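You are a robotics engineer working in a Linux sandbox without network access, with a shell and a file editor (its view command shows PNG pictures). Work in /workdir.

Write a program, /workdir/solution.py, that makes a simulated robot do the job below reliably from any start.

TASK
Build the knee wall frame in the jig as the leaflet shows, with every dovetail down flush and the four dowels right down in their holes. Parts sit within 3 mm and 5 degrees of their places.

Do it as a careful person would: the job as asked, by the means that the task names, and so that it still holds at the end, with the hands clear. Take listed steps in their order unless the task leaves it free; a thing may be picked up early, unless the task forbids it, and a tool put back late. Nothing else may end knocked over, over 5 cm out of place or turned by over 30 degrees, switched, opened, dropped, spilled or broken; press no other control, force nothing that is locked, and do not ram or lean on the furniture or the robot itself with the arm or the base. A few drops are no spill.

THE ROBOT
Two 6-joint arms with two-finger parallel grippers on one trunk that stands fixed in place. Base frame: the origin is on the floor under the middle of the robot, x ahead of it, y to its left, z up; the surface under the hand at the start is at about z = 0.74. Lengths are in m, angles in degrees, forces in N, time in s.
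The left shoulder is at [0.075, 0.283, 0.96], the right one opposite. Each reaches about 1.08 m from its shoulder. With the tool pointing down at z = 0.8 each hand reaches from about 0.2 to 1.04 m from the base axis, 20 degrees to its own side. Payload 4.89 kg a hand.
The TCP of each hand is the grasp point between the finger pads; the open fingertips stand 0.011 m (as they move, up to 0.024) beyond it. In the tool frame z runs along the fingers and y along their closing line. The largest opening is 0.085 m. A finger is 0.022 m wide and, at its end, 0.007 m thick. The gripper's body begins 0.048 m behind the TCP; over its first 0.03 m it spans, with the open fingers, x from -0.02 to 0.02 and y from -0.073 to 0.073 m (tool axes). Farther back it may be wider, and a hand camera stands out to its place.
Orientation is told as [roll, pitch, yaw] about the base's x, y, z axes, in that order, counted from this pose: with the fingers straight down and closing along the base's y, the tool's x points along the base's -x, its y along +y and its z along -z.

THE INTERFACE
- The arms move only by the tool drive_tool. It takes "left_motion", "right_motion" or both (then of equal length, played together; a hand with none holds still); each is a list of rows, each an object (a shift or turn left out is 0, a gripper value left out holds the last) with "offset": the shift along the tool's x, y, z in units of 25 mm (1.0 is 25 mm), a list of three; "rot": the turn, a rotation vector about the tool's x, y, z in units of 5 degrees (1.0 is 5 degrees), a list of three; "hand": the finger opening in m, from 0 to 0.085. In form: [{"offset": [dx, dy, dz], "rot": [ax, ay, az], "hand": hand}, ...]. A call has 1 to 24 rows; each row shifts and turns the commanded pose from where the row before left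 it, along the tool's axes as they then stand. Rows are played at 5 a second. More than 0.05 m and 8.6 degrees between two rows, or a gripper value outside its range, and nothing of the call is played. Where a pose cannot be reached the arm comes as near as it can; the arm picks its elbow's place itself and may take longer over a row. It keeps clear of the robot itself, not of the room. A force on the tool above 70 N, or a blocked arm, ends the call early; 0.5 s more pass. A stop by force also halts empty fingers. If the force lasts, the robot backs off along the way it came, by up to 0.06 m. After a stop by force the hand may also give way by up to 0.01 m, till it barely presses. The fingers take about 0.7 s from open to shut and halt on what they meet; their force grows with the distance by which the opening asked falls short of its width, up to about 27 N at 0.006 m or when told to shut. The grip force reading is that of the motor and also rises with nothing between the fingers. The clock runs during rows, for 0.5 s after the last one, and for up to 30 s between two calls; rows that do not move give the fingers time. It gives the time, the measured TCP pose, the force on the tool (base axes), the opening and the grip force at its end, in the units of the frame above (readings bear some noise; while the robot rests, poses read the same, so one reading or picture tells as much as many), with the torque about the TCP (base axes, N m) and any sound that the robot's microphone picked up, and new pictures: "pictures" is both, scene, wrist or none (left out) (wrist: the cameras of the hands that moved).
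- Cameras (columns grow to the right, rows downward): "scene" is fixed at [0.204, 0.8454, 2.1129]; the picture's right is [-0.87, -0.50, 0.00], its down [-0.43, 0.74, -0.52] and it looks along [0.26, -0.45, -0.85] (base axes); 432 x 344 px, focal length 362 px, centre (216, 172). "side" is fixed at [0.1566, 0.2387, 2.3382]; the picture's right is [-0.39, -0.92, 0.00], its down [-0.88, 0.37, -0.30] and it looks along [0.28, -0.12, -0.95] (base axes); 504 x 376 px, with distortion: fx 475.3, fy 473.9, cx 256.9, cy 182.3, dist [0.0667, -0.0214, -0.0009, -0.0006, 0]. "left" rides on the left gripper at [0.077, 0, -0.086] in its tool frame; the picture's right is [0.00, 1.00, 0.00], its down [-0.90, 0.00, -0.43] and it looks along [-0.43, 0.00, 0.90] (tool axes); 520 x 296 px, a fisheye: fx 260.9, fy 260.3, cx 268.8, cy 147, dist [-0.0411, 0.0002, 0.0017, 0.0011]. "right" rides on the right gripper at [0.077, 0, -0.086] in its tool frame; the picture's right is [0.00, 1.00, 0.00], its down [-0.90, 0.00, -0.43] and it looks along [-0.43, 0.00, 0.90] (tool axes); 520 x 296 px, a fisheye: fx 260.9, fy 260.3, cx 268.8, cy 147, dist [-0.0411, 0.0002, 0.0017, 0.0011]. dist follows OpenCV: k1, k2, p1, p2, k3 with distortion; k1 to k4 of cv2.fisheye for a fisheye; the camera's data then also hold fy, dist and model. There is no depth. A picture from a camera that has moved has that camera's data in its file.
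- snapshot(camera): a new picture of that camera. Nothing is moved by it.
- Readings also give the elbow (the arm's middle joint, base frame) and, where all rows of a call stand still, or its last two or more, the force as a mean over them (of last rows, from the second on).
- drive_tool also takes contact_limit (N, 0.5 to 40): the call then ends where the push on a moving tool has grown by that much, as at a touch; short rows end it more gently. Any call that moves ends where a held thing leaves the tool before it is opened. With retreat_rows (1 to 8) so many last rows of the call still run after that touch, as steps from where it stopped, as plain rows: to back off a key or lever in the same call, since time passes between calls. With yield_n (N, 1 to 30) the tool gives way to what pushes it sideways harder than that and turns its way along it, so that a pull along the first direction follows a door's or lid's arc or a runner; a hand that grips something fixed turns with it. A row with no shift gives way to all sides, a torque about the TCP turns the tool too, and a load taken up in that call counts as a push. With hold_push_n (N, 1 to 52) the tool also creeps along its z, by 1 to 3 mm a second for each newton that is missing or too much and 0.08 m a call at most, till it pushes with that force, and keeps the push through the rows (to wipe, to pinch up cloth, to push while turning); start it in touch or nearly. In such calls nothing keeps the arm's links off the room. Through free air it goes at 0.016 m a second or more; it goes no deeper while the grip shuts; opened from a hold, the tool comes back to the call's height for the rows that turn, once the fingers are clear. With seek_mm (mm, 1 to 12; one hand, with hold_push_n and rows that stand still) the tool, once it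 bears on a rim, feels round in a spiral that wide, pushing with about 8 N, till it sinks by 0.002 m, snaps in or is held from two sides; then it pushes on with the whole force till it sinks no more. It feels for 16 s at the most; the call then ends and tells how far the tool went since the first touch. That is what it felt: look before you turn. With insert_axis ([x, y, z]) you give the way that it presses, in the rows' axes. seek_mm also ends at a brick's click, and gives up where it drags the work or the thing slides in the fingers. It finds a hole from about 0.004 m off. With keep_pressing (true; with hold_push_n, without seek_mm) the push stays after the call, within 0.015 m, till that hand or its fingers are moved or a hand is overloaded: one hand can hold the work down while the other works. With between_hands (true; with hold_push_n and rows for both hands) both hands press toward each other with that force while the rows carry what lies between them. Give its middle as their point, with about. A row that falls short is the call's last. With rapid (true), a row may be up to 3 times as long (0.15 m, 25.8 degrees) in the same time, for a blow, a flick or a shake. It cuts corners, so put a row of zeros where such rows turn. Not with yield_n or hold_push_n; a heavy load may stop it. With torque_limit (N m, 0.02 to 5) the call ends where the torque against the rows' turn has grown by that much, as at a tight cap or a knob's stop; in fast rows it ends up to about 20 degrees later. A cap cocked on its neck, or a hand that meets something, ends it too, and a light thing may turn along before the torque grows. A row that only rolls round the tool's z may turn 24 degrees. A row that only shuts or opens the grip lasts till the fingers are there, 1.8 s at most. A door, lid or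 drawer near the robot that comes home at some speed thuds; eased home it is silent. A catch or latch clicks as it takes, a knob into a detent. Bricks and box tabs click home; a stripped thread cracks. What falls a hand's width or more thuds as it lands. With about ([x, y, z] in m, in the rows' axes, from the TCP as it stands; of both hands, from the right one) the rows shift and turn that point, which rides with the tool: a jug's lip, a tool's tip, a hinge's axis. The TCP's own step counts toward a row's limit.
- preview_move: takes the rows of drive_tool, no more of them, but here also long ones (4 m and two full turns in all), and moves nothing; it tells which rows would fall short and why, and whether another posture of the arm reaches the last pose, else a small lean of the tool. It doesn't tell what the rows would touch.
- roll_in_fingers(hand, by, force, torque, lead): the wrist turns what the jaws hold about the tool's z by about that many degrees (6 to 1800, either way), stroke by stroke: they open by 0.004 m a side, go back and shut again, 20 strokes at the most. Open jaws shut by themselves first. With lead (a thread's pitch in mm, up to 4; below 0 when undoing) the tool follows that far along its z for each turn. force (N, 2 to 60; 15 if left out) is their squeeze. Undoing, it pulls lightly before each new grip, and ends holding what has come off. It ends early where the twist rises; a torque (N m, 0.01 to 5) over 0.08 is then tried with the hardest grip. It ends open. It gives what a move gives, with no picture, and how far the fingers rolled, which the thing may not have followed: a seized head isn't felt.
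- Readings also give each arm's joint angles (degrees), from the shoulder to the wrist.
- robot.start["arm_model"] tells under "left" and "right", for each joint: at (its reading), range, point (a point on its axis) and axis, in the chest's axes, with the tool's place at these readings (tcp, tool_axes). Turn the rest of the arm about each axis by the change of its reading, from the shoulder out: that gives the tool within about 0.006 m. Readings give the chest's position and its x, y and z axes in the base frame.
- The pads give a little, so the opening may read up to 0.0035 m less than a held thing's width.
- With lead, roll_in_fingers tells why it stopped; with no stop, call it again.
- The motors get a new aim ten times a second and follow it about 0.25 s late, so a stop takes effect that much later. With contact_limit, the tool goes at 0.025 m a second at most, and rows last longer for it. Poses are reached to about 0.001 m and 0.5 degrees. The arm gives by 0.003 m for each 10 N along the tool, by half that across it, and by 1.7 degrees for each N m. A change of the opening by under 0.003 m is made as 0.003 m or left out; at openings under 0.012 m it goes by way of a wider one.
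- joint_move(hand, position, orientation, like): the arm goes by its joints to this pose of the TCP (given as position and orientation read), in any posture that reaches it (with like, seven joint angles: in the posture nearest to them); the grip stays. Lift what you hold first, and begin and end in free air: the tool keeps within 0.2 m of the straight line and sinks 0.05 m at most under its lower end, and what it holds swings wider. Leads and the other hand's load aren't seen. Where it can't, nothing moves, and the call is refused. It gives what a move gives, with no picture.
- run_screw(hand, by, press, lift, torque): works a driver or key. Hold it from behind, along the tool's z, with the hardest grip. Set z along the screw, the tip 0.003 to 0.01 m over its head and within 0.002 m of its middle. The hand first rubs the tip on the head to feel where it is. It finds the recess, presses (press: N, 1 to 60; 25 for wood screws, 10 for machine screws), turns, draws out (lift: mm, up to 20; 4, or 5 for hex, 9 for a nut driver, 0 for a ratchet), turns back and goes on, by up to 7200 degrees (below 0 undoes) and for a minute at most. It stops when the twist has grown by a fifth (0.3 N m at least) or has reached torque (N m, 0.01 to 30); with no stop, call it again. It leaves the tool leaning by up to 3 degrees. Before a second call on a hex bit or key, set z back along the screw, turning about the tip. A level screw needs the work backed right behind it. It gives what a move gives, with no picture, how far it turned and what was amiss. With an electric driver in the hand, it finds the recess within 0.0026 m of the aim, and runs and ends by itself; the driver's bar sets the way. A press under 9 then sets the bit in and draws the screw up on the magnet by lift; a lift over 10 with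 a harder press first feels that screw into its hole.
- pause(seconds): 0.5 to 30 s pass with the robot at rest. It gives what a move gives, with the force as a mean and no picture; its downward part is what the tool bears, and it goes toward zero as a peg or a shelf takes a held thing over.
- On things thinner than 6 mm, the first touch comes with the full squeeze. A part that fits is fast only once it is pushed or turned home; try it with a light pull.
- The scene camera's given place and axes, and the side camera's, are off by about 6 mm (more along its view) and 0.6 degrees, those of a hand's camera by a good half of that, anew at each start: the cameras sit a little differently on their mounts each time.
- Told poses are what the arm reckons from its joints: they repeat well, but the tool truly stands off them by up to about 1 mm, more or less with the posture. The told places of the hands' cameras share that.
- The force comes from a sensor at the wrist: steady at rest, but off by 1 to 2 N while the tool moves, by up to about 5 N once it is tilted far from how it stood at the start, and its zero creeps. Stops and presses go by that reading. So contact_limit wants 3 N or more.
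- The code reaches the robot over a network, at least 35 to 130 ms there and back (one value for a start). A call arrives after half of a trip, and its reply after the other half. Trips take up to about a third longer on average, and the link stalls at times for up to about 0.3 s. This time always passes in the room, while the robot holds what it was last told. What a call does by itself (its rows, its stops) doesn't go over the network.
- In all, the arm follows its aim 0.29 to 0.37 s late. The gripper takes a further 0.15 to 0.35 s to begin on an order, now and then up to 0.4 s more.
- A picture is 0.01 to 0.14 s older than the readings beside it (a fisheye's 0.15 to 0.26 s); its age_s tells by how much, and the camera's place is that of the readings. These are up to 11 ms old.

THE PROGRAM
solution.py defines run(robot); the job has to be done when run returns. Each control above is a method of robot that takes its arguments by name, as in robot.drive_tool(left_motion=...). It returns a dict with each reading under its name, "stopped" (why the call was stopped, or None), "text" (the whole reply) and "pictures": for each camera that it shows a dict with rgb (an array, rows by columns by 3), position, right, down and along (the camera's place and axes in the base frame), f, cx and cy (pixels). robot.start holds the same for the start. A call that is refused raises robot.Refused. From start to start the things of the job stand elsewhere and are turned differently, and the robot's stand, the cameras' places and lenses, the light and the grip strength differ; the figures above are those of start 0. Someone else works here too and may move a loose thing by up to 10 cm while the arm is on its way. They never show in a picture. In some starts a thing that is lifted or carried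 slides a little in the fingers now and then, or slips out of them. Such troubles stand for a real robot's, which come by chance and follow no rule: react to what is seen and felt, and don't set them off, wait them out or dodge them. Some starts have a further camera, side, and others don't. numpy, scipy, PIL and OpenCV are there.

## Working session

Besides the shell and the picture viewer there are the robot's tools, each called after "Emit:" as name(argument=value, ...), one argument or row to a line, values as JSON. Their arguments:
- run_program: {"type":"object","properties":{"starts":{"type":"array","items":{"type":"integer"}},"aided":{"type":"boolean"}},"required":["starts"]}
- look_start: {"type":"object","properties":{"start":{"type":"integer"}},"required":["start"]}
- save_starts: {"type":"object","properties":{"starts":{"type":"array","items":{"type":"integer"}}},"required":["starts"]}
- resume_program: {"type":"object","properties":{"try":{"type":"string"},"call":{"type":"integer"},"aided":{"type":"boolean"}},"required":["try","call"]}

Start 0 reads:
t: 0.0
left_position: [0.6309, 0.3464, 1.0576]
left_orientation: [0.0, 0.0, 0.0]
left_contact_force: [0.0, 0.0, 0.0]
left_wrist_torque: [0.0, 0.0, 0.0]
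left_finger_gap: 0.0853
left_grasp_force: 0.0
left_joint angles: [-6.1, 10.3, 0.0, 91.3, 101.6, 90.0, -6.1]
left_elbow: [0.1362, 0.4209, 1.378]
right_position: [0.6535, -0.2717, 1.0672]
right_orientation: [0.0, -0.1, 0.0]
right_contact_force: [0.0, 0.0, 0.0]
right_wrist_torque: [0.0, 0.0, 0.0]
right_finger_gap: 0.0853
right_grasp_force: 0.0
right_joint angles: [1.4, 14.9, 0.0, 84.1, 99.1, 90.0, 1.3]
right_elbow: [0.169, -0.4101, 1.3712]
chest position: [0.0, 0.0002, 0.9599]
chest axes: [[1.0, 0.0, 0.0], [0.0, 1.0, 0.0], [0.0, 0.0, 1.0]]
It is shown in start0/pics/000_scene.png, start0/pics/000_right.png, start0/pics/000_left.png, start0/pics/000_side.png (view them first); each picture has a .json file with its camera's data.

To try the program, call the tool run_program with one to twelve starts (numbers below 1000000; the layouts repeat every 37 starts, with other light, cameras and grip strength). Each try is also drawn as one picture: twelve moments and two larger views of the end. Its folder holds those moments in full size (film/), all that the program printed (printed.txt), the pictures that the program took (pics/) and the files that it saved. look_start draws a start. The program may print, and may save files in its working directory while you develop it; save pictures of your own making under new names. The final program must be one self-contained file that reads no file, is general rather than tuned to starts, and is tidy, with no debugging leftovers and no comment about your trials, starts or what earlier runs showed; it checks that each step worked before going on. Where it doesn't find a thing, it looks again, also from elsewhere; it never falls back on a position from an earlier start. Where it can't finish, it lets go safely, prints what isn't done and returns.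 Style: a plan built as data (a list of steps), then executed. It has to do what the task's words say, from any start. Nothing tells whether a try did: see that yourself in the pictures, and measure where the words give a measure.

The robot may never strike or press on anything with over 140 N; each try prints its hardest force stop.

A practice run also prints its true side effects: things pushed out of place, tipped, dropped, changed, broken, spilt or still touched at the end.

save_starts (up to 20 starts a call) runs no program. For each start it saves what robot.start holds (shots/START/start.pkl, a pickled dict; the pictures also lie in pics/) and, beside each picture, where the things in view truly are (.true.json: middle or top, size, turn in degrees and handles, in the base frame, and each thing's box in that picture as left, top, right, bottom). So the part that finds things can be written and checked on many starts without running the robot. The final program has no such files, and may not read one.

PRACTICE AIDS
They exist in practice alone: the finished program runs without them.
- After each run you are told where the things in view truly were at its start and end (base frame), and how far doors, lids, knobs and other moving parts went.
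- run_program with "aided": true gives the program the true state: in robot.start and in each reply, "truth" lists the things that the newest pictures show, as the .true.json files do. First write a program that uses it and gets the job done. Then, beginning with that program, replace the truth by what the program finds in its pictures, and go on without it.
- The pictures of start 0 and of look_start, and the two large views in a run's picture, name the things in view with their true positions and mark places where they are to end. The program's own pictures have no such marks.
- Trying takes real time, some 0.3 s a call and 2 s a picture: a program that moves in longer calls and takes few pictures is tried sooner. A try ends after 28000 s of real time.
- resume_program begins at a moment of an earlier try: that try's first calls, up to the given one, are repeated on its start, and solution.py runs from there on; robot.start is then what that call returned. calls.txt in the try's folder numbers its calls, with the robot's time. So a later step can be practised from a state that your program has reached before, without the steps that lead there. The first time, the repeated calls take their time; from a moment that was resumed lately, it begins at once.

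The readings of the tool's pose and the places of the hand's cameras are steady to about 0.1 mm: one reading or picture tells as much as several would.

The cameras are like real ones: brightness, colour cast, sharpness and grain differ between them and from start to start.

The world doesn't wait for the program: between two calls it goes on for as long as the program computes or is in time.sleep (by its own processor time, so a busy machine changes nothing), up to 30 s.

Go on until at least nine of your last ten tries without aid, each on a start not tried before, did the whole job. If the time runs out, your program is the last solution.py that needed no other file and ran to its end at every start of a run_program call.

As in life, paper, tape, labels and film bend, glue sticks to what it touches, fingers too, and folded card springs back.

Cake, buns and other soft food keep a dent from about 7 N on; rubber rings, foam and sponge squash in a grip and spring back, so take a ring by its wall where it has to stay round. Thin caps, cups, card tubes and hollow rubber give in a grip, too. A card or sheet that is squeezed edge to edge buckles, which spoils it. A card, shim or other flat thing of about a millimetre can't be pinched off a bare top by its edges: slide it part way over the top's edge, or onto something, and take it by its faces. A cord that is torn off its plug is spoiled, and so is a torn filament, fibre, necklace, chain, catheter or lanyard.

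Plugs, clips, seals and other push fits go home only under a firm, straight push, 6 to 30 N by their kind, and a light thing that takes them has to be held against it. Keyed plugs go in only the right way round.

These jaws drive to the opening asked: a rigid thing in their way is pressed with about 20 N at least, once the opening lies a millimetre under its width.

```bash
cd /workdir; ls -laR . | head -100; nproc; free -g; python3 -c "import sys, numpy, scipy, cv2, PIL; print(sys.version, numpy.__version__, scipy.__version__, cv2.__version__, PIL.__version__)"; pip list 2>/dev/null
```

```text
.:
total 16
drwxr-xr-x  4 agent agent 4096 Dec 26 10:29 .
drwxr-xr-x 22 root  root  4096 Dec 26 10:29 ..
drwxr-xr-x  2 agent agent 4096 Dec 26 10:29 pics
drwxr-xr-x  3 agent agent 4096 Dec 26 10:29 start0

./pics:
total 8
drwxr-xr-x 2 agent agent 4096 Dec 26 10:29 .
drwxr-xr-x 4 agent agent 4096 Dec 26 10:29 ..

./start0:
total 12
drwxr-xr-x 3 agent agent 4096 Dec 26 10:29 .
drwxr-xr-x 4 agent agent 4096 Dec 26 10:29 ..
drwxr-xr-x 2 agent agent 4096 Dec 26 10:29 pics

./start0/pics:
total 1052
drwxr-xr-x 2 agent agent   4096 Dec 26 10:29 .
drwxr-xr-x 3 agent agent   4096 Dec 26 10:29 ..
-rw-r--r-- 1 agent agent    268 Jan  1  1970 000_left.json
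-rw-r--r-- 1 agent agent 226325 Jan  1  1970 000_left.png
-rw-r--r-- 1 agent agent    270 Jan  1  1970 000_right.json
-rw-r--r-- 1 agent agent 237392 Jan  1  1970 000_right.png
-rw-r--r-- 1 agent agent    198 Jan  1  1970 000_scene.json
-rw-r--r-- 1 agent agent 281675 Jan  1  1970 000_scene.png
-rw-r--r-- 1 agent agent    277 Jan  1  1970 000_side.json
-rw-r--r-- 1 agent agent 300105 Jan  1  1970 000_side.png
2
               total        used        free      shared  buff/cache   available
Mem:               3           0           3           0           0           3
Swap:              0           0           0
3.13.15 (main, Aug  5 2026, 12:25:43) [GCC 15.3.0] 2.3.5 1.16.1 4.12.0 12.3.0
```

View /workdir/start0/pics/000_scene.png

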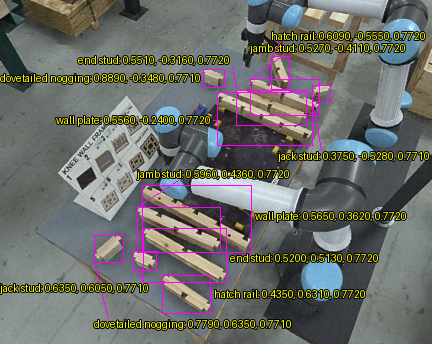

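View /workdir/start0/pics/000_side.png

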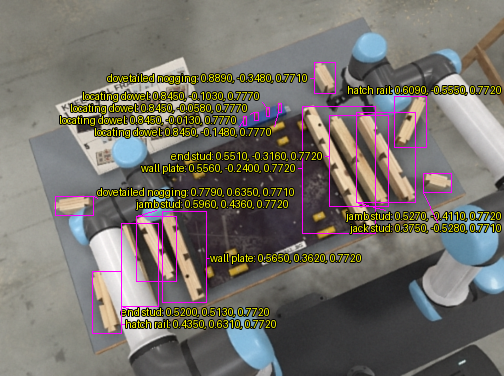

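View /workdir/start0/pics/000_left.png

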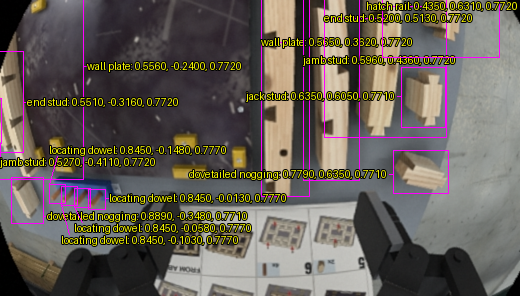

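View /workdir/start0/pics/000_right.png

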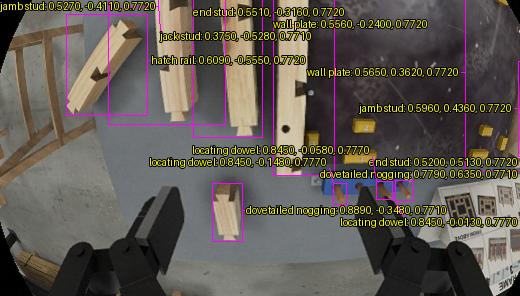

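Emit:
save_starts(
  starts=[0,1,2,3,4,5,6,7,8,9,10,11,12,13,14,15,16,17,18,19],
)

```text
shots/0: start.pkl, pics/000_scene.true.json, pics/000_right.true.json, pics/000_left.true.json, pics/000_side.true.json
shots/1: start.pkl, pics/000_scene.true.json, pics/000_right.true.json, pics/000_left.true.json, pics/000_side.true.json
shots/2: start.pkl, pics/000_scene.true.json, pics/000_right.true.json, pics/000_left.true.json, pics/000_side.true.json
shots/3: start.pkl, pics/000_scene.true.json, pics/000_right.true.json, pics/000_left.true.json, pics/000_side.true.json
shots/4: start.pkl, pics/000_scene.true.json, pics/000_right.true.json, pics/000_left.true.json, pics/000_side.true.json
shots/5: start.pkl, pics/000_scene.true.json, pics/000_right.true.json, pics/000_left.true.json, pics/000_side.true.json
shots/6: start.pkl, pics/000_scene.true.json, pics/000_right.true.json, pics/000_left.true.json, pics/000_side.true.json
shots/7: start.pkl, pics/000_scene.true.json, pics/000_right.true.json, pics/000_left.true.json, pics/000_side.true.json
shots/8: start.pkl, pics/000_scene.true.json, pics/000_right.true.json, pics/000_left.true.json, pics/000_side.true.json
shots/9: start.pkl, pics/000_scene.true.json, pics/000_right.true.json, pics/000_left.true.json, pics/000_side.true.json
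shots/10: start.pkl, pics/000_scene.true.json, pics/000_right.true.json, pics/000_left.true.json, pics/000_side.true.json
shots/11: start.pkl, pics/000_scene.true.json, pics/000_right.true.json, pics/000_left.true.json, pics/000_side.true.json
shots/12: start.pkl, pics/000_scene.true.json, pics/000_right.true.json, pics/000_left.true.json, pics/000_side.true.json
shots/13: start.pkl, pics/000_scene.true.json, pics/000_right.true.json, pics/000_left.true.json, pics/000_side.true.json
shots/14: start.pkl, pics/000_scene.true.json, pics/000_right.true.json, pics/000_left.true.json, pics/000_side.true.json
shots/15: start.pkl, pics/000_scene.true.json, pics/000_right.true.json, pics/000_left.true.json, pics/000_side.true.json
shots/16: start.pkl, pics/000_scene.true.json, pics/000_right.true.json, pics/000_left.true.json, pics/000_side.true.json
shots/17: start.pkl, pics/000_scene.true.json, pics/000_right.true.json, pics/000_left.true.json, pics/000_side.true.json
shots/18: start.pkl, pics/000_scene.true.json, pics/000_right.true.json, pics/000_left.true.json, pics/000_side.true.json
shots/19: start.pkl, pics/000_scene.true.json, pics/000_right.true.json, pics/000_left.true.json, pics/000_side.true.json
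```

```bash
cd /workdir; cat start0/pics/*.json; ls -R shots | head -40
```

```text
{"position": [0.5549, 0.3462, 1.1434], "right": [-0.0017, 1.0, -0.0009], "down": [0.9034, 0.0019, 0.429], "along": [0.429, -0.0, -0.9034], "f": 260.9, "cx": 268.8, "cy": 147.0, "fy": 260.3, "dist": [-0.0411, 0.0002, 0.0017, 0.0011], "model": "fisheye", "age_s": 0.216}{"position": [0.5766, -0.2718, 1.1536], "right": [-0.002, 1.0, 0.0002], "down": [0.9029, 0.0018, 0.4299], "along": [0.4299, 0.001, -0.9029], "f": 260.9, "cx": 268.8, "cy": 147.0, "fy": 260.3, "dist": [-0.0411, 0.0002, 0.0017, 0.0011], "model": "fisheye", "age_s": 0.211}{"position": [0.204, 0.8454, 2.1129], "right": [-0.8651, -0.5016, 0.0], "down": [-0.4276, 0.7374, -0.5229], "along": [0.2623, -0.4524, -0.8524], "f": 361.6, "cx": 216.0, "cy": 172.0, "age_s": 0.114}{"position": [0.1566, 0.2387, 2.3382], "right": [-0.3875, -0.9219, 0.0], "down": [-0.878, 0.369, -0.3049], "along": [0.2811, -0.1182, -0.9524], "f": 475.3, "cx": 256.9, "cy": 182.3, "fy": 473.9, "dist": [0.0667, -0.0214, -0.0009, -0.0006, 0], "model": "radial", "age_s": 0.137}shots:
0
1
10
11
12
13
14
15
16
17
18
19
2
3
4
5
6
7
8
9

shots/0:
pics
start.pkl

shots/0/pics:
000_left.json
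000_left.png
000_left.true.json
000_right.json
000_right.png
000_right.true.json
000_scene.json
000_scene.png
000_scene.true.json
000_side.json
000_side.png
000_side.true.json
```

Emit:
save_starts(
  starts=[20,21,22,23,24,25,26,27,28,29,30,31,32,33,34,35,36],
)

```text
shots/20: start.pkl, pics/000_scene.true.json, pics/000_right.true.json, pics/000_left.true.json, pics/000_side.true.json
shots/21: start.pkl, pics/000_scene.true.json, pics/000_right.true.json, pics/000_left.true.json, pics/000_side.true.json
shots/22: start.pkl, pics/000_scene.true.json, pics/000_right.true.json, pics/000_left.true.json, pics/000_side.true.json
shots/23: start.pkl, pics/000_scene.true.json, pics/000_right.true.json, pics/000_left.true.json, pics/000_side.true.json
shots/24: start.pkl, pics/000_scene.true.json, pics/000_right.true.json, pics/000_left.true.json, pics/000_side.true.json
shots/25: start.pkl, pics/000_scene.true.json, pics/000_right.true.json, pics/000_left.true.json, pics/000_side.true.json
shots/26: start.pkl, pics/000_scene.true.json, pics/000_right.true.json, pics/000_left.true.json, pics/000_side.true.json
shots/27: start.pkl, pics/000_scene.true.json, pics/000_right.true.json, pics/000_left.true.json, pics/000_side.true.json
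shots/28: start.pkl, pics/000_scene.true.json, pics/000_right.true.json, pics/000_left.true.json, pics/000_side.true.json
shots/29: start.pkl, pics/000_scene.true.json, pics/000_right.true.json, pics/000_left.true.json, pics/000_side.true.json
shots/30: start.pkl, pics/000_scene.true.json, pics/000_right.true.json, pics/000_left.true.json, pics/000_side.true.json
shots/31: start.pkl, pics/000_scene.true.json, pics/000_right.true.json, pics/000_left.true.json, pics/000_side.true.json
shots/32: start.pkl, pics/000_scene.true.json, pics/000_right.true.json, pics/000_left.true.json, pics/000_side.true.json
shots/33: start.pkl, pics/000_scene.true.json, pics/000_right.true.json, pics/000_left.true.json, pics/000_side.true.json
shots/34: start.pkl, pics/000_scene.true.json, pics/000_right.true.json, pics/000_left.true.json, pics/000_side.true.json
shots/35: start.pkl, pics/000_scene.true.json, pics/000_right.true.json, pics/000_left.true.json, pics/000_side.true.json
shots/36: start.pkl, pics/000_scene.true.json, pics/000_right.true.json, pics/000_left.true.json, pics/000_side.true.json
```

```bash
cd /workdir; cat shots/0/pics/000_side.true.json; echo; python3 -c "
import pickle
s=pickle.load(open('shots/0/start.pkl','rb'))
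for k,v in s.items():
    if k=='pictures':
        for c,p in v.items(): print(c,{a:(b.shape if hasattr(b,'shape') and a=='rgb' else b) for a,b in p.items()})
    else: print(k,repr(v))
"
```

```text
{"time_s": 0.0, "things": [{"name": "wall plate", "centre": [0.565, 0.362, 0.772], "size": [0.48, 0.038, 0.063], "yaw": -180.0, "tilt": 0, "foot_top_z": [0.74, 0.803], "box": [162, 211, 206, 302]}, {"name": "wall plate", "centre": [0.556, -0.24, 0.772], "size": [0.48, 0.038, 0.063], "yaw": 0.0, "tilt": 0, "foot_top_z": [0.74, 0.803], "box": [302, 106, 375, 233]}, {"name": "end stud", "centre": [0.52, 0.513, 0.772], "size": [0.352, 0.038, 0.063], "yaw": 0.0, "tilt": 0, "foot_top_z": [0.74, 0.803], "box": [121, 223, 158, 306]}, {"name": "end stud", "centre": [0.551, -0.316, 0.772], "size": [0.352, 0.038, 0.063], "yaw": -177.0, "tilt": 0, "foot_top_z": [0.74, 0.803], "box": [329, 115, 388, 206]}, {"name": "jamb stud", "centre": [0.596, 0.436, 0.772], "size": [0.352, 0.038, 0.063], "yaw": 5.0, "tilt": 0, "foot_top_z": [0.74, 0.803], "box": [136, 216, 176, 281]}, {"name": "jamb stud", "centre": [0.527, -0.411, 0.772], "size": [0.352, 0.038, 0.063], "yaw": 1.0, "tilt": 0, "foot_top_z": [0.74, 0.803], "box": [356, 112, 415, 202]}, {"name": "hatch rail", "centre": [0.435, 0.631, 0.772], "size": [0.192, 0.038, 0.063], "yaw": 177.0, "tilt": 0, "foot_top_z": [0.74, 0.803], "box": [92, 271, 121, 333]}, {"name": "hatch rail", "centre": [0.609, -0.555, 0.772], "size": [0.192, 0.038, 0.063], "yaw": 131.0, "tilt": 0, "foot_top_z": [0.74, 0.803], "box": [394, 96, 426, 147]}, {"name": "dovetailed nogging", "centre": [0.779, 0.635, 0.771], "size": [0.11, 0.038, 0.063], "yaw": 76.0, "tilt": 0, "foot_top_z": [0.74, 0.803], "box": [55, 196, 93, 215]}, {"name": "dovetailed nogging", "centre": [0.889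, -0.348, 0.771], "size": [0.11, 0.038, 0.063], "yaw": -179.0, "tilt": 0, "foot_top_z": [0.74, 0.803], "box": [314, 62, 335, 93]}, {"name": "jack stud", "centre": [0.635, 0.605, 0.771], "size": [0.083, 0.038, 0.063], "yaw": -174.0, "tilt": 0, "foot_top_z": [0.74, 0.803]}, {"name": "jack stud", "centre": [0.375, -0.528, 0.771], "size": [0.083, 0.038, 0.063], "yaw": -130.0, "tilt": 0, "foot_top_z": [0.74, 0.803], "box": [423, 173, 451, 192]}, {"name": "locating dowel", "centre": [0.845, -0.013, 0.777], "size": [0.012, 0.012, 0.065], "yaw": -90.0, "tilt": 0, "foot_top_z": [0.745, 0.81], "box": [243, 116, 246, 125]}, {"name": "locating dowel", "centre": [0.845, -0.058, 0.777], "size": [0.012, 0.012, 0.065], "yaw": -90.0, "tilt": 0, "foot_top_z": [0.745, 0.81], "box": [254, 112, 258, 120]}, {"name": "locating dowel", "centre": [0.845, -0.103, 0.777], "size": [0.012, 0.012, 0.065], "yaw": -90.0, "tilt": 0, "foot_top_z": [0.745, 0.81], "box": [266, 107, 269, 116]}, {"name": "locating dowel", "centre": [0.845, -0.148, 0.777], "size": [0.012, 0.012, 0.065], "yaw": -90.0, "tilt": 0, "foot_top_z": [0.745, 0.81], "box": [278, 103, 281, 112]}]}
stopped None
text 't: 0.0\nleft_position: [0.6309, 0.3464, 1.0576]\nleft_orientation: [0.0, 0.0, 0.0]\nleft_contact_force: [0.0, 0.0, 0.0]\nleft_wrist_torque: [0.0, 0.0, 0.0]\nleft_finger_gap: 0.0853\nleft_grasp_force: 0.0\nleft_joint angles: [-6.1, 10.3, 0.0, 91.3, 101.6, 90.0, -6.1]\nleft_elbow: [0.1362, 0.4209, 1.378]\nright_position: [0.6535, -0.2717, 1.0672]\nright_orientation: [0.0, -0.1, 0.0]\nright_contact_force: [0.0, 0.0, 0.0]\nright_wrist_torque: [0.0, 0.0, 0.0]\nright_finger_gap: 0.0853\nright_grasp_force: 0.0\nright_joint angles: [1.4, 14.9, 0.0, 84.1, 99.1, 90.0, 1.3]\nright_elbow: [0.169, -0.4101, 1.3712]\nchest position: [0.0,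 0.0002, 0.9599]\nchest axes: [[1.0, 0.0, 0.0], [0.0, 1.0, 0.0], [0.0, 0.0, 1.0]]'
t 0.0
left_position [0.6309, 0.3464, 1.0576]
left_orientation [0.0, 0.0, 0.0]
left_contact_force [0.0, 0.0, 0.0]
left_wrist_torque [0.0, 0.0, 0.0]
left_finger_gap 0.0853
left_grasp_force 0.0
left_joint angles [-6.1, 10.3, 0.0, 91.3, 101.6, 90.0, -6.1]
left_elbow [0.1362, 0.4209, 1.378]
right_position [0.6535, -0.2717, 1.0672]
right_orientation [0.0, -0.1, 0.0]
right_contact_force [0.0, 0.0, 0.0]
right_wrist_torque [0.0, 0.0, 0.0]
right_finger_gap 0.0853
right_grasp_force 0.0
right_joint angles [1.4, 14.9, 0.0, 84.1, 99.1, 90.0, 1.3]
right_elbow [0.169, -0.4101, 1.3712]
chest position [0.0, 0.0002, 0.9599]
chest axes [[1.0, 0.0, 0.0], [0.0, 1.0, 0.0], [0.0, 0.0, 1.0]]
scene {'position': array([0.204 , 0.8454, 2.1129]), 'right': array([-0.8651, -0.5016,  0.    ]), 'down': array([-0.4276,  0.7374, -0.5229]), 'along': array([ 0.2623, -0.4524, -0.8524]), 'f': 361.6, 'cx': 216.0, 'cy': 172.0, 'age_s': 0.114, 'rgb': (344, 432, 3)}
right {'position': array([ 0.5766, -0.2718,  1.1536]), 'right': array([-2.e-03,  1.e+00,  2.e-04]), 'down': array([0.9029, 0.0018, 0.4299]), 'along': array([ 0.4299,  0.001 , -0.9029]), 'f': 260.9, 'cx': 268.8, 'cy': 147.0, 'fy': 260.3, 'dist': array([-0.0411,  0.0002,  0.0017,  0.0011]), 'model': 'fisheye', 'age_s': 0.211, 'rgb': (296, 520, 3)}
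left {'position': array([0.5549, 0.3462, 1.1434]), 'right': array([-1.7e-03,  1.0e+00, -9.0e-04]), 'down': array([0.9034, 0.0019, 0.429 ]), 'along': array([ 0.429 , -0.    , -0.9034]), 'f': 260.9, 'cx': 268.8, 'cy': 147.0, 'fy': 260.3, 'dist': array([-0.0411,  0.0002,  0.0017,  0.0011]), 'model': 'fisheye', 'age_s': 0.216, 'rgb': (296, 520, 3)}
side {'position': array([0.1566, 0.2387, 2.3382]), 'right': array([-0.3875, -0.9219,  0.    ]), 'down': array([-0.878 ,  0.369 , -0.3049]), 'along': array([ 0.2811, -0.1182, -0.9524]), 'f': 475.3, 'cx': 256.9, 'cy': 182.3, 'fy': 473.9, 'dist': array([ 0.0667, -0.0214, -0.0009, -0.0006,  0.    ]), 'model': 'radial', 'age_s': 0.137, 'rgb': (376, 504, 3)}
arm_model {'left': {'at': [-6.14, 10.26, 0.0, 91.29, 101.55, 89.97, -6.13], 'range': [[-170.0, 170.0], [-95.0, 112.0], [0.0, 0.0], [2.0, 164.0], [-66.0, 273.0], [-170.0, 170.0], [-175.0, 175.0]], 'point': [[0.06, 0.42, 0.0], [0.0748, 0.2828, 0.0], [0.0748, 0.2828, 0.0], [0.136, 0.4211, 0.4182], [0.5179, 0.4622, 0.3397], [0.5315, 0.3359, 0.3397], [0.6309, 0.3465, 0.2397]], 'axis': [[0.0, 0.0, -1.0], [-0.1069, 0.9943, 0.0], [0.0, 0.0, 0.0], [-0.1069, 0.9943, 0.0], [0.1069, -0.9943, 0.0], [0.9943, 0.1069, 0.0], [-0.0001, 0.0005, 1.0]], 'slides': [False, False, False, False, False, False, False], 'tcp': [0.6309, 0.3465, 0.0977], 'tool_axes': [[-1.0, -0.0001, -0.0001], [-0.0001, 1.0, -0.0005], [0.0001, -0.0005, -1.0]]}, 'right': {'at': [1.35, 14.94, 0.0, 84.07, 99.08, 89.97, 1.34], 'range': [[-170.0, 170.0], [-95.0, 112.0], [0.0, 0.0], [2.0, 164.0], [-66.0, 273.0], [-170.0, 170.0], [-175.0, 175.0]], 'point': [[0.06, -0.42, 0.0], [0.0567, -0.282, 0.0], [0.0567, -0.282, 0.0], [0.1694, -0.4104, 0.4106], [0.5565, -0.4013, 0.3492], [0.5535, -0.2743, 0.3492], [0.6535, -0.2719, 0.2493]], 'axis':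 [[0.0, 0.0, 1.0], [-0.0236, 0.9997, 0.0], [0.0, 0.0, 0.0], [-0.0236, 0.9997, 0.0], [0.0236, -0.9997, 0.0], [-0.9997, -0.0236, -0.0011], [0.0011, 0.0005, -1.0]], 'slides': [False, False, False, False, False, False, False], 'tcp': [0.6537, -0.2718, 0.1072], 'tool_axes': [[-1.0, -0.0002, -0.0011], [-0.0002, 1.0, 0.0005], [0.0011, 0.0005, -1.0]]}}
```

```bash
cd /workdir; mkdir -p tmp; python3 -c "
from PIL import Image
for c in ['scene','side','left','right']:
    im=Image.open(f'shots/0/pics/000_{c}.png'); im.resize((im.width*3,im.height*3),Image.LANCZOS).save(f'tmp/s0_{c}.png')
"
python3 - <<'E'
import json,glob
for s in range(37):
    T={}
    for f in glob.glob(f'/workdir/shots/{s}/pics/*.true.json'):
        for t in json.load(open(f))['things']:
            T[(t['name'],tuple(t['centre']))]=t
    print('start',s,len(T))
    for k in sorted(T):
        t=T[k]; print('   ',t['name'],t['centre'],t['size'],t['yaw'],t['tilt'], {a:b for a,b in t.items() if a not in ('name','centre','size','yaw','tilt','box','foot_top_z')})
    if s>6: break
E
```

```text
start 0 16
    dovetailed nogging [0.779, 0.635, 0.771] [0.11, 0.038, 0.063] 76.0 0 {}
    dovetailed nogging [0.889, -0.348, 0.771] [0.11, 0.038, 0.063] -179.0 0 {}
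    end stud [0.52, 0.513, 0.772] [0.352, 0.038, 0.063] 0.0 0 {}
    end stud [0.551, -0.316, 0.772] [0.352, 0.038, 0.063] -177.0 0 {}
    hatch rail [0.435, 0.631, 0.772] [0.192, 0.038, 0.063] 177.0 0 {}
    hatch rail [0.609, -0.555, 0.772] [0.192, 0.038, 0.063] 131.0 0 {}
    jack stud [0.375, -0.528, 0.771] [0.083, 0.038, 0.063] -130.0 0 {}
    jack stud [0.635, 0.605, 0.771] [0.083, 0.038, 0.063] -174.0 0 {}
    jamb stud [0.527, -0.411, 0.772] [0.352, 0.038, 0.063] 1.0 0 {}
    jamb stud [0.596, 0.436, 0.772] [0.352, 0.038, 0.063] 5.0 0 {}
    locating dowel [0.845, -0.148, 0.777] [0.012, 0.012, 0.065] -90.0 0 {}
    locating dowel [0.845, -0.103, 0.777] [0.012, 0.012, 0.065] -90.0 0 {}
    locating dowel [0.845, -0.058, 0.777] [0.012, 0.012, 0.065] -90.0 0 {}
    locating dowel [0.845, -0.013, 0.777] [0.012, 0.012, 0.065] -90.0 0 {}
    wall plate [0.556, -0.24, 0.772] [0.48, 0.038, 0.063] 0.0 0 {}
    wall plate [0.565, 0.362, 0.772] [0.48, 0.038, 0.063] -180.0 0 {}
start 1 16
    dovetailed nogging [0.714, 0.596, 0.771] [0.11, 0.038, 0.063] -2.0 0 {}
    dovetailed nogging [0.757, -0.307, 0.771] [0.11, 0.038, 0.063] -168.0 0 {}
    end stud [0.454, 0.538, 0.772] [0.352, 0.038, 0.063] 1.0 0 {}
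    end stud [0.48, -0.297, 0.772] [0.352, 0.038, 0.063] 0.0 0 {}
    hatch rail [0.368, 0.686, 0.772] [0.192, 0.038, 0.063] 147.0 0 {}
    hatch rail [0.776, -0.413, 0.772] [0.192, 0.038, 0.063] -164.0 0 {}
    jack stud [0.562, -0.491, 0.771] [0.083, 0.038, 0.063] -153.0 0 {}
    jack stud [0.644, 0.659, 0.771] [0.083, 0.038, 0.063] 174.0 0 {}
    jamb stud [0.467, -0.365, 0.772] [0.352, 0.038, 0.063] -3.0 0 {}
    jamb stud [0.653, 0.724, 0.772] [0.352, 0.038, 0.063] 1.0 0 {}
    locating dowel [0.795, -0.098, 0.777] [0.012, 0.012, 0.065] -90.0 0 {}
    locating dowel [0.795, -0.053, 0.777] [0.012, 0.012, 0.065] -90.0 0 {}
    locating dowel [0.795, -0.008, 0.777] [0.012, 0.012, 0.065] -90.0 0 {}
    locating dowel [0.795, 0.037, 0.777] [0.012, 0.012, 0.065] -90.0 0 {}
    wall plate [0.539, 0.42, 0.772] [0.48, 0.038, 0.063] 177.0 0 {}
    wall plate [0.623, -0.236, 0.772] [0.48, 0.038, 0.063] 0.0 0 {}
start 2 16
    dovetailed nogging [0.737, 0.602, 0.771] [0.11, 0.038, 0.063] 135.0 0 {}
    dovetailed nogging [0.855, -0.467, 0.771] [0.11, 0.038, 0.063] -14.0 0 {}
    end stud [0.529, 0.465, 0.772] [0.352, 0.038, 0.063] 5.0 0 {}
    end stud [0.552, -0.387, 0.772] [0.352, 0.038, 0.063] -3.0 0 {}
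    hatch rail [0.552, 0.614, 0.772] [0.192, 0.038, 0.063] -1.0 0 {}
    hatch rail [0.651, -0.595, 0.772] [0.192, 0.038, 0.063] -178.0 0 {}
    jack stud [0.455, -0.578, 0.771] [0.083, 0.038, 0.063] 124.0 0 {}
    jack stud [0.86, 0.571, 0.771] [0.083, 0.038, 0.063] 73.0 0 {}
    jamb stud [0.569, 0.375, 0.772] [0.352, 0.038, 0.063] 4.0 0 {}
    jamb stud [0.589, -0.463, 0.772] [0.352, 0.038, 0.063] 3.0 0 {}
    locating dowel [0.895, -0.198, 0.777] [0.012, 0.012, 0.065] -90.0 0 {}
    locating dowel [0.895, -0.153, 0.777] [0.012, 0.012, 0.065] -90.0 0 {}
    locating dowel [0.895, -0.108, 0.777] [0.012, 0.012, 0.065] -90.0 0 {}
    locating dowel [0.895, -0.063, 0.777] [0.012, 0.012, 0.065] -90.0 0 {}
    wall plate [0.606, -0.323, 0.772] [0.48, 0.038, 0.063] 1.0 0 {}
    wall plate [0.636, 0.307, 0.772] [0.48, 0.038, 0.063] -179.0 0 {}
start 3 16
    dovetailed nogging [0.488, -0.591, 0.771] [0.11, 0.038, 0.063] -165.0 0 {}
    dovetailed nogging [0.826, 0.476, 0.771] [0.11, 0.038, 0.063] -83.0 0 {}
    end stud [0.605, 0.432, 0.772] [0.352, 0.038, 0.063] 0.0 0 {}
    end stud [0.608, -0.437, 0.772] [0.352, 0.038, 0.063] -2.0 0 {}
    hatch rail [0.621, -0.686, 0.772] [0.192, 0.038, 0.063] -2.0 0 {}
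    hatch rail [0.626, 0.524, 0.772] [0.192, 0.038, 0.063] -176.0 0 {}
    jack stud [0.684, -0.601, 0.771] [0.083, 0.038, 0.063] -171.0 0 {}
    jack stud [0.902, 0.511, 0.771] [0.083, 0.038, 0.063] -80.0 0 {}
    jamb stud [0.594, 0.349, 0.772] [0.352, 0.038, 0.063] 2.0 0 {}
    jamb stud [0.66, -0.508, 0.772] [0.352, 0.038, 0.063] 0.0 0 {}
    locating dowel [0.945, -0.248, 0.777] [0.012, 0.012, 0.065] -90.0 0 {}
    locating dowel [0.945, -0.203, 0.777] [0.012, 0.012, 0.065] -90.0 0 {}
    locating dowel [0.945, -0.158, 0.777] [0.012, 0.012, 0.065] -90.0 0 {}
    locating dowel [0.945, -0.113, 0.777] [0.012, 0.012, 0.065] -90.0 0 {}
    wall plate [0.658, 0.262, 0.772] [0.48, 0.038, 0.063] -174.0 0 {}
    wall plate [0.723, -0.349, 0.772] [0.48, 0.038, 0.063] -178.0 0 {}
start 4 16
    dovetailed nogging [0.833, 0.685, 0.771] [0.11, 0.038, 0.063] -102.0 0 {}
    dovetailed nogging [0.905, -0.274, 0.771] [0.11, 0.038, 0.063] 132.0 0 {}
    end stud [0.498, -0.274, 0.772] [0.352, 0.038, 0.063] 0.0 0 {}
    end stud [0.527, 0.581, 0.772] [0.352, 0.038, 0.063] -1.0 0 {}
    hatch rail [0.598, 0.701, 0.772] [0.192, 0.038, 0.063] -3.0 0 {}
    hatch rail [0.665, -0.424, 0.772] [0.192, 0.038, 0.063] -4.0 0 {}
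    jack stud [0.47, -0.461, 0.771] [0.083, 0.038, 0.063] -66.0 0 {}
    jack stud [0.793, 0.528, 0.771] [0.083, 0.038, 0.063] 169.0 0 {}
    jamb stud [0.519, -0.356, 0.772] [0.352, 0.038, 0.063] -1.0 0 {}
    jamb stud [0.524, 0.501, 0.772] [0.352, 0.038, 0.063] 1.0 0 {}
    locating dowel [0.845, -0.098, 0.777] [0.012, 0.012, 0.065] -90.0 0 {}
    locating dowel [0.845, -0.053, 0.777] [0.012, 0.012, 0.065] -90.0 0 {}
    locating dowel [0.845, -0.008, 0.777] [0.012, 0.012, 0.065] -90.0 0 {}
    locating dowel [0.845, 0.037, 0.777] [0.012, 0.012, 0.065] -90.0 0 {}
    wall plate [0.59, -0.205, 0.772] [0.48, 0.038, 0.063] 1.0 0 {}
    wall plate [0.613, 0.416, 0.772] [0.48, 0.038, 0.063] -174.0 0 {}
start 5 16
    dovetailed nogging [0.874, -0.457, 0.771] [0.11, 0.038, 0.063] 177.0 0 {}
    dovetailed nogging [0.879, 0.563, 0.771] [0.11, 0.038, 0.063] 148.0 0 {}
    end stud [0.613, 0.453, 0.772] [0.352, 0.038, 0.063] -1.0 0 {}
    end stud [0.631, -0.4, 0.772] [0.352, 0.038, 0.063] 0.0 0 {}
    hatch rail [0.597, 0.607, 0.772] [0.192, 0.038, 0.063] 47.0 0 {}
    hatch rail [0.753, -0.584, 0.772] [0.192, 0.038, 0.063] 162.0 0 {}
    jack stud [0.559, -0.558, 0.771] [0.083, 0.038, 0.063] 111.0 0 {}
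    jack stud [0.917, 0.417, 0.771] [0.083, 0.038, 0.063] -36.0 0 {}
    jamb stud [0.593, -0.465, 0.772] [0.352, 0.038, 0.063] 3.0 0 {}
    jamb stud [0.642, 0.373, 0.772] [0.352, 0.038, 0.063] -2.0 0 {}
    locating dowel [0.945, -0.198, 0.777] [0.012, 0.012, 0.065] -90.0 0 {}
    locating dowel [0.945, -0.153, 0.777] [0.012, 0.012, 0.065] -90.0 0 {}
    locating dowel [0.945, -0.108, 0.777] [0.012, 0.012, 0.065] -90.0 0 {}
    locating dowel [0.945, -0.063, 0.777] [0.012, 0.012, 0.065] -90.0 0 {}
    wall plate [0.718, 0.3, 0.772] [0.48, 0.038, 0.063] 180.0 0 {}
    wall plate [0.753, -0.305, 0.772] [0.48, 0.038, 0.063] -4.0 0 {}
start 6 16
    dovetailed nogging [0.76, 0.519, 0.771] [0.11, 0.038, 0.063] 27.0 0 {}
    dovetailed nogging [1.096, -0.267, 0.771] [0.11, 0.038, 0.063] 44.0 0 {}
    end stud [0.598, -0.425, 0.772] [0.352, 0.038, 0.063] -3.0 0 {}
    end stud [0.63, 0.42, 0.772] [0.352, 0.038, 0.063] 0.0 0 {}
    hatch rail [0.542, 0.483, 0.772] [0.192, 0.038, 0.063] -176.0 0 {}
    hatch rail [0.695, -0.627, 0.772] [0.192, 0.038, 0.063] 4.0 0 {}
    jack stud [0.508, -0.594, 0.771] [0.083, 0.038, 0.063] 19.0 0 {}
    jack stud [0.893, 0.543, 0.771] [0.083, 0.038, 0.063] -79.0 0 {}
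    jamb stud [0.631, -0.508, 0.772] [0.352, 0.038, 0.063] 2.0 0 {}
    jamb stud [0.694, 0.34, 0.772] [0.352, 0.038, 0.063] -8.0 0 {}
    locating dowel [0.945, -0.248, 0.777] [0.012, 0.012, 0.065] -90.0 0 {}
    locating dowel [0.945, -0.203, 0.777] [0.012, 0.012, 0.065] -90.0 0 {}
    locating dowel [0.945, -0.158, 0.777] [0.012, 0.012, 0.065] -90.0 0 {}
    locating dowel [0.945, -0.113, 0.777] [0.012, 0.012, 0.065] -90.0 0 {}
    wall plate [0.677, -0.352, 0.772] [0.48, 0.038, 0.063] 1.0 0 {}
    wall plate [0.697, 0.254, 0.772] [0.48, 0.038, 0.063] -180.0 0 {}
start 7 16
    dovetailed nogging [0.612, 0.645, 0.771] [0.11, 0.038, 0.063] -134.0 0 {}
    dovetailed nogging [0.849, -0.459, 0.771] [0.11, 0.038, 0.063] -158.0 0 {}
    end stud [0.522, 0.51, 0.772] [0.352, 0.038, 0.063] 0.0 0 {}
    end stud [0.551, -0.334, 0.772] [0.352, 0.038, 0.063] 178.0 0 {}
    hatch rail [0.439, 0.622, 0.772] [0.192, 0.038, 0.063] 28.0 0 {}
    hatch rail [0.577, -0.542, 0.772] [0.192, 0.038, 0.063] -11.0 0 {}
    jack stud [0.413, -0.524, 0.771] [0.083, 0.038, 0.063] -121.0 0 {}
    jack stud [0.848, 0.595, 0.771] [0.083, 0.038, 0.063] -36.0 0 {}
    jamb stud [0.521, -0.413, 0.772] [0.352, 0.038, 0.063] 2.0 0 {}
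    jamb stud [0.535, 0.446, 0.772] [0.352, 0.038, 0.063] -1.0 0 {}
    locating dowel [0.845, -0.148, 0.777] [0.012, 0.012, 0.065] -90.0 0 {}
    locating dowel [0.845, -0.103, 0.777] [0.012, 0.012, 0.065] -90.0 0 {}
    locating dowel [0.845, -0.058, 0.777] [0.012, 0.012, 0.065] -90.0 0 {}
    locating dowel [0.845, -0.013, 0.777] [0.012, 0.012, 0.065] -90.0 0 {}
    wall plate [0.565, 0.345, 0.772] [0.48, 0.038, 0.063] -180.0 0 {}
    wall plate [0.577, -0.249, 0.772] [0.48, 0.038, 0.063] 1.0 0 {}
```

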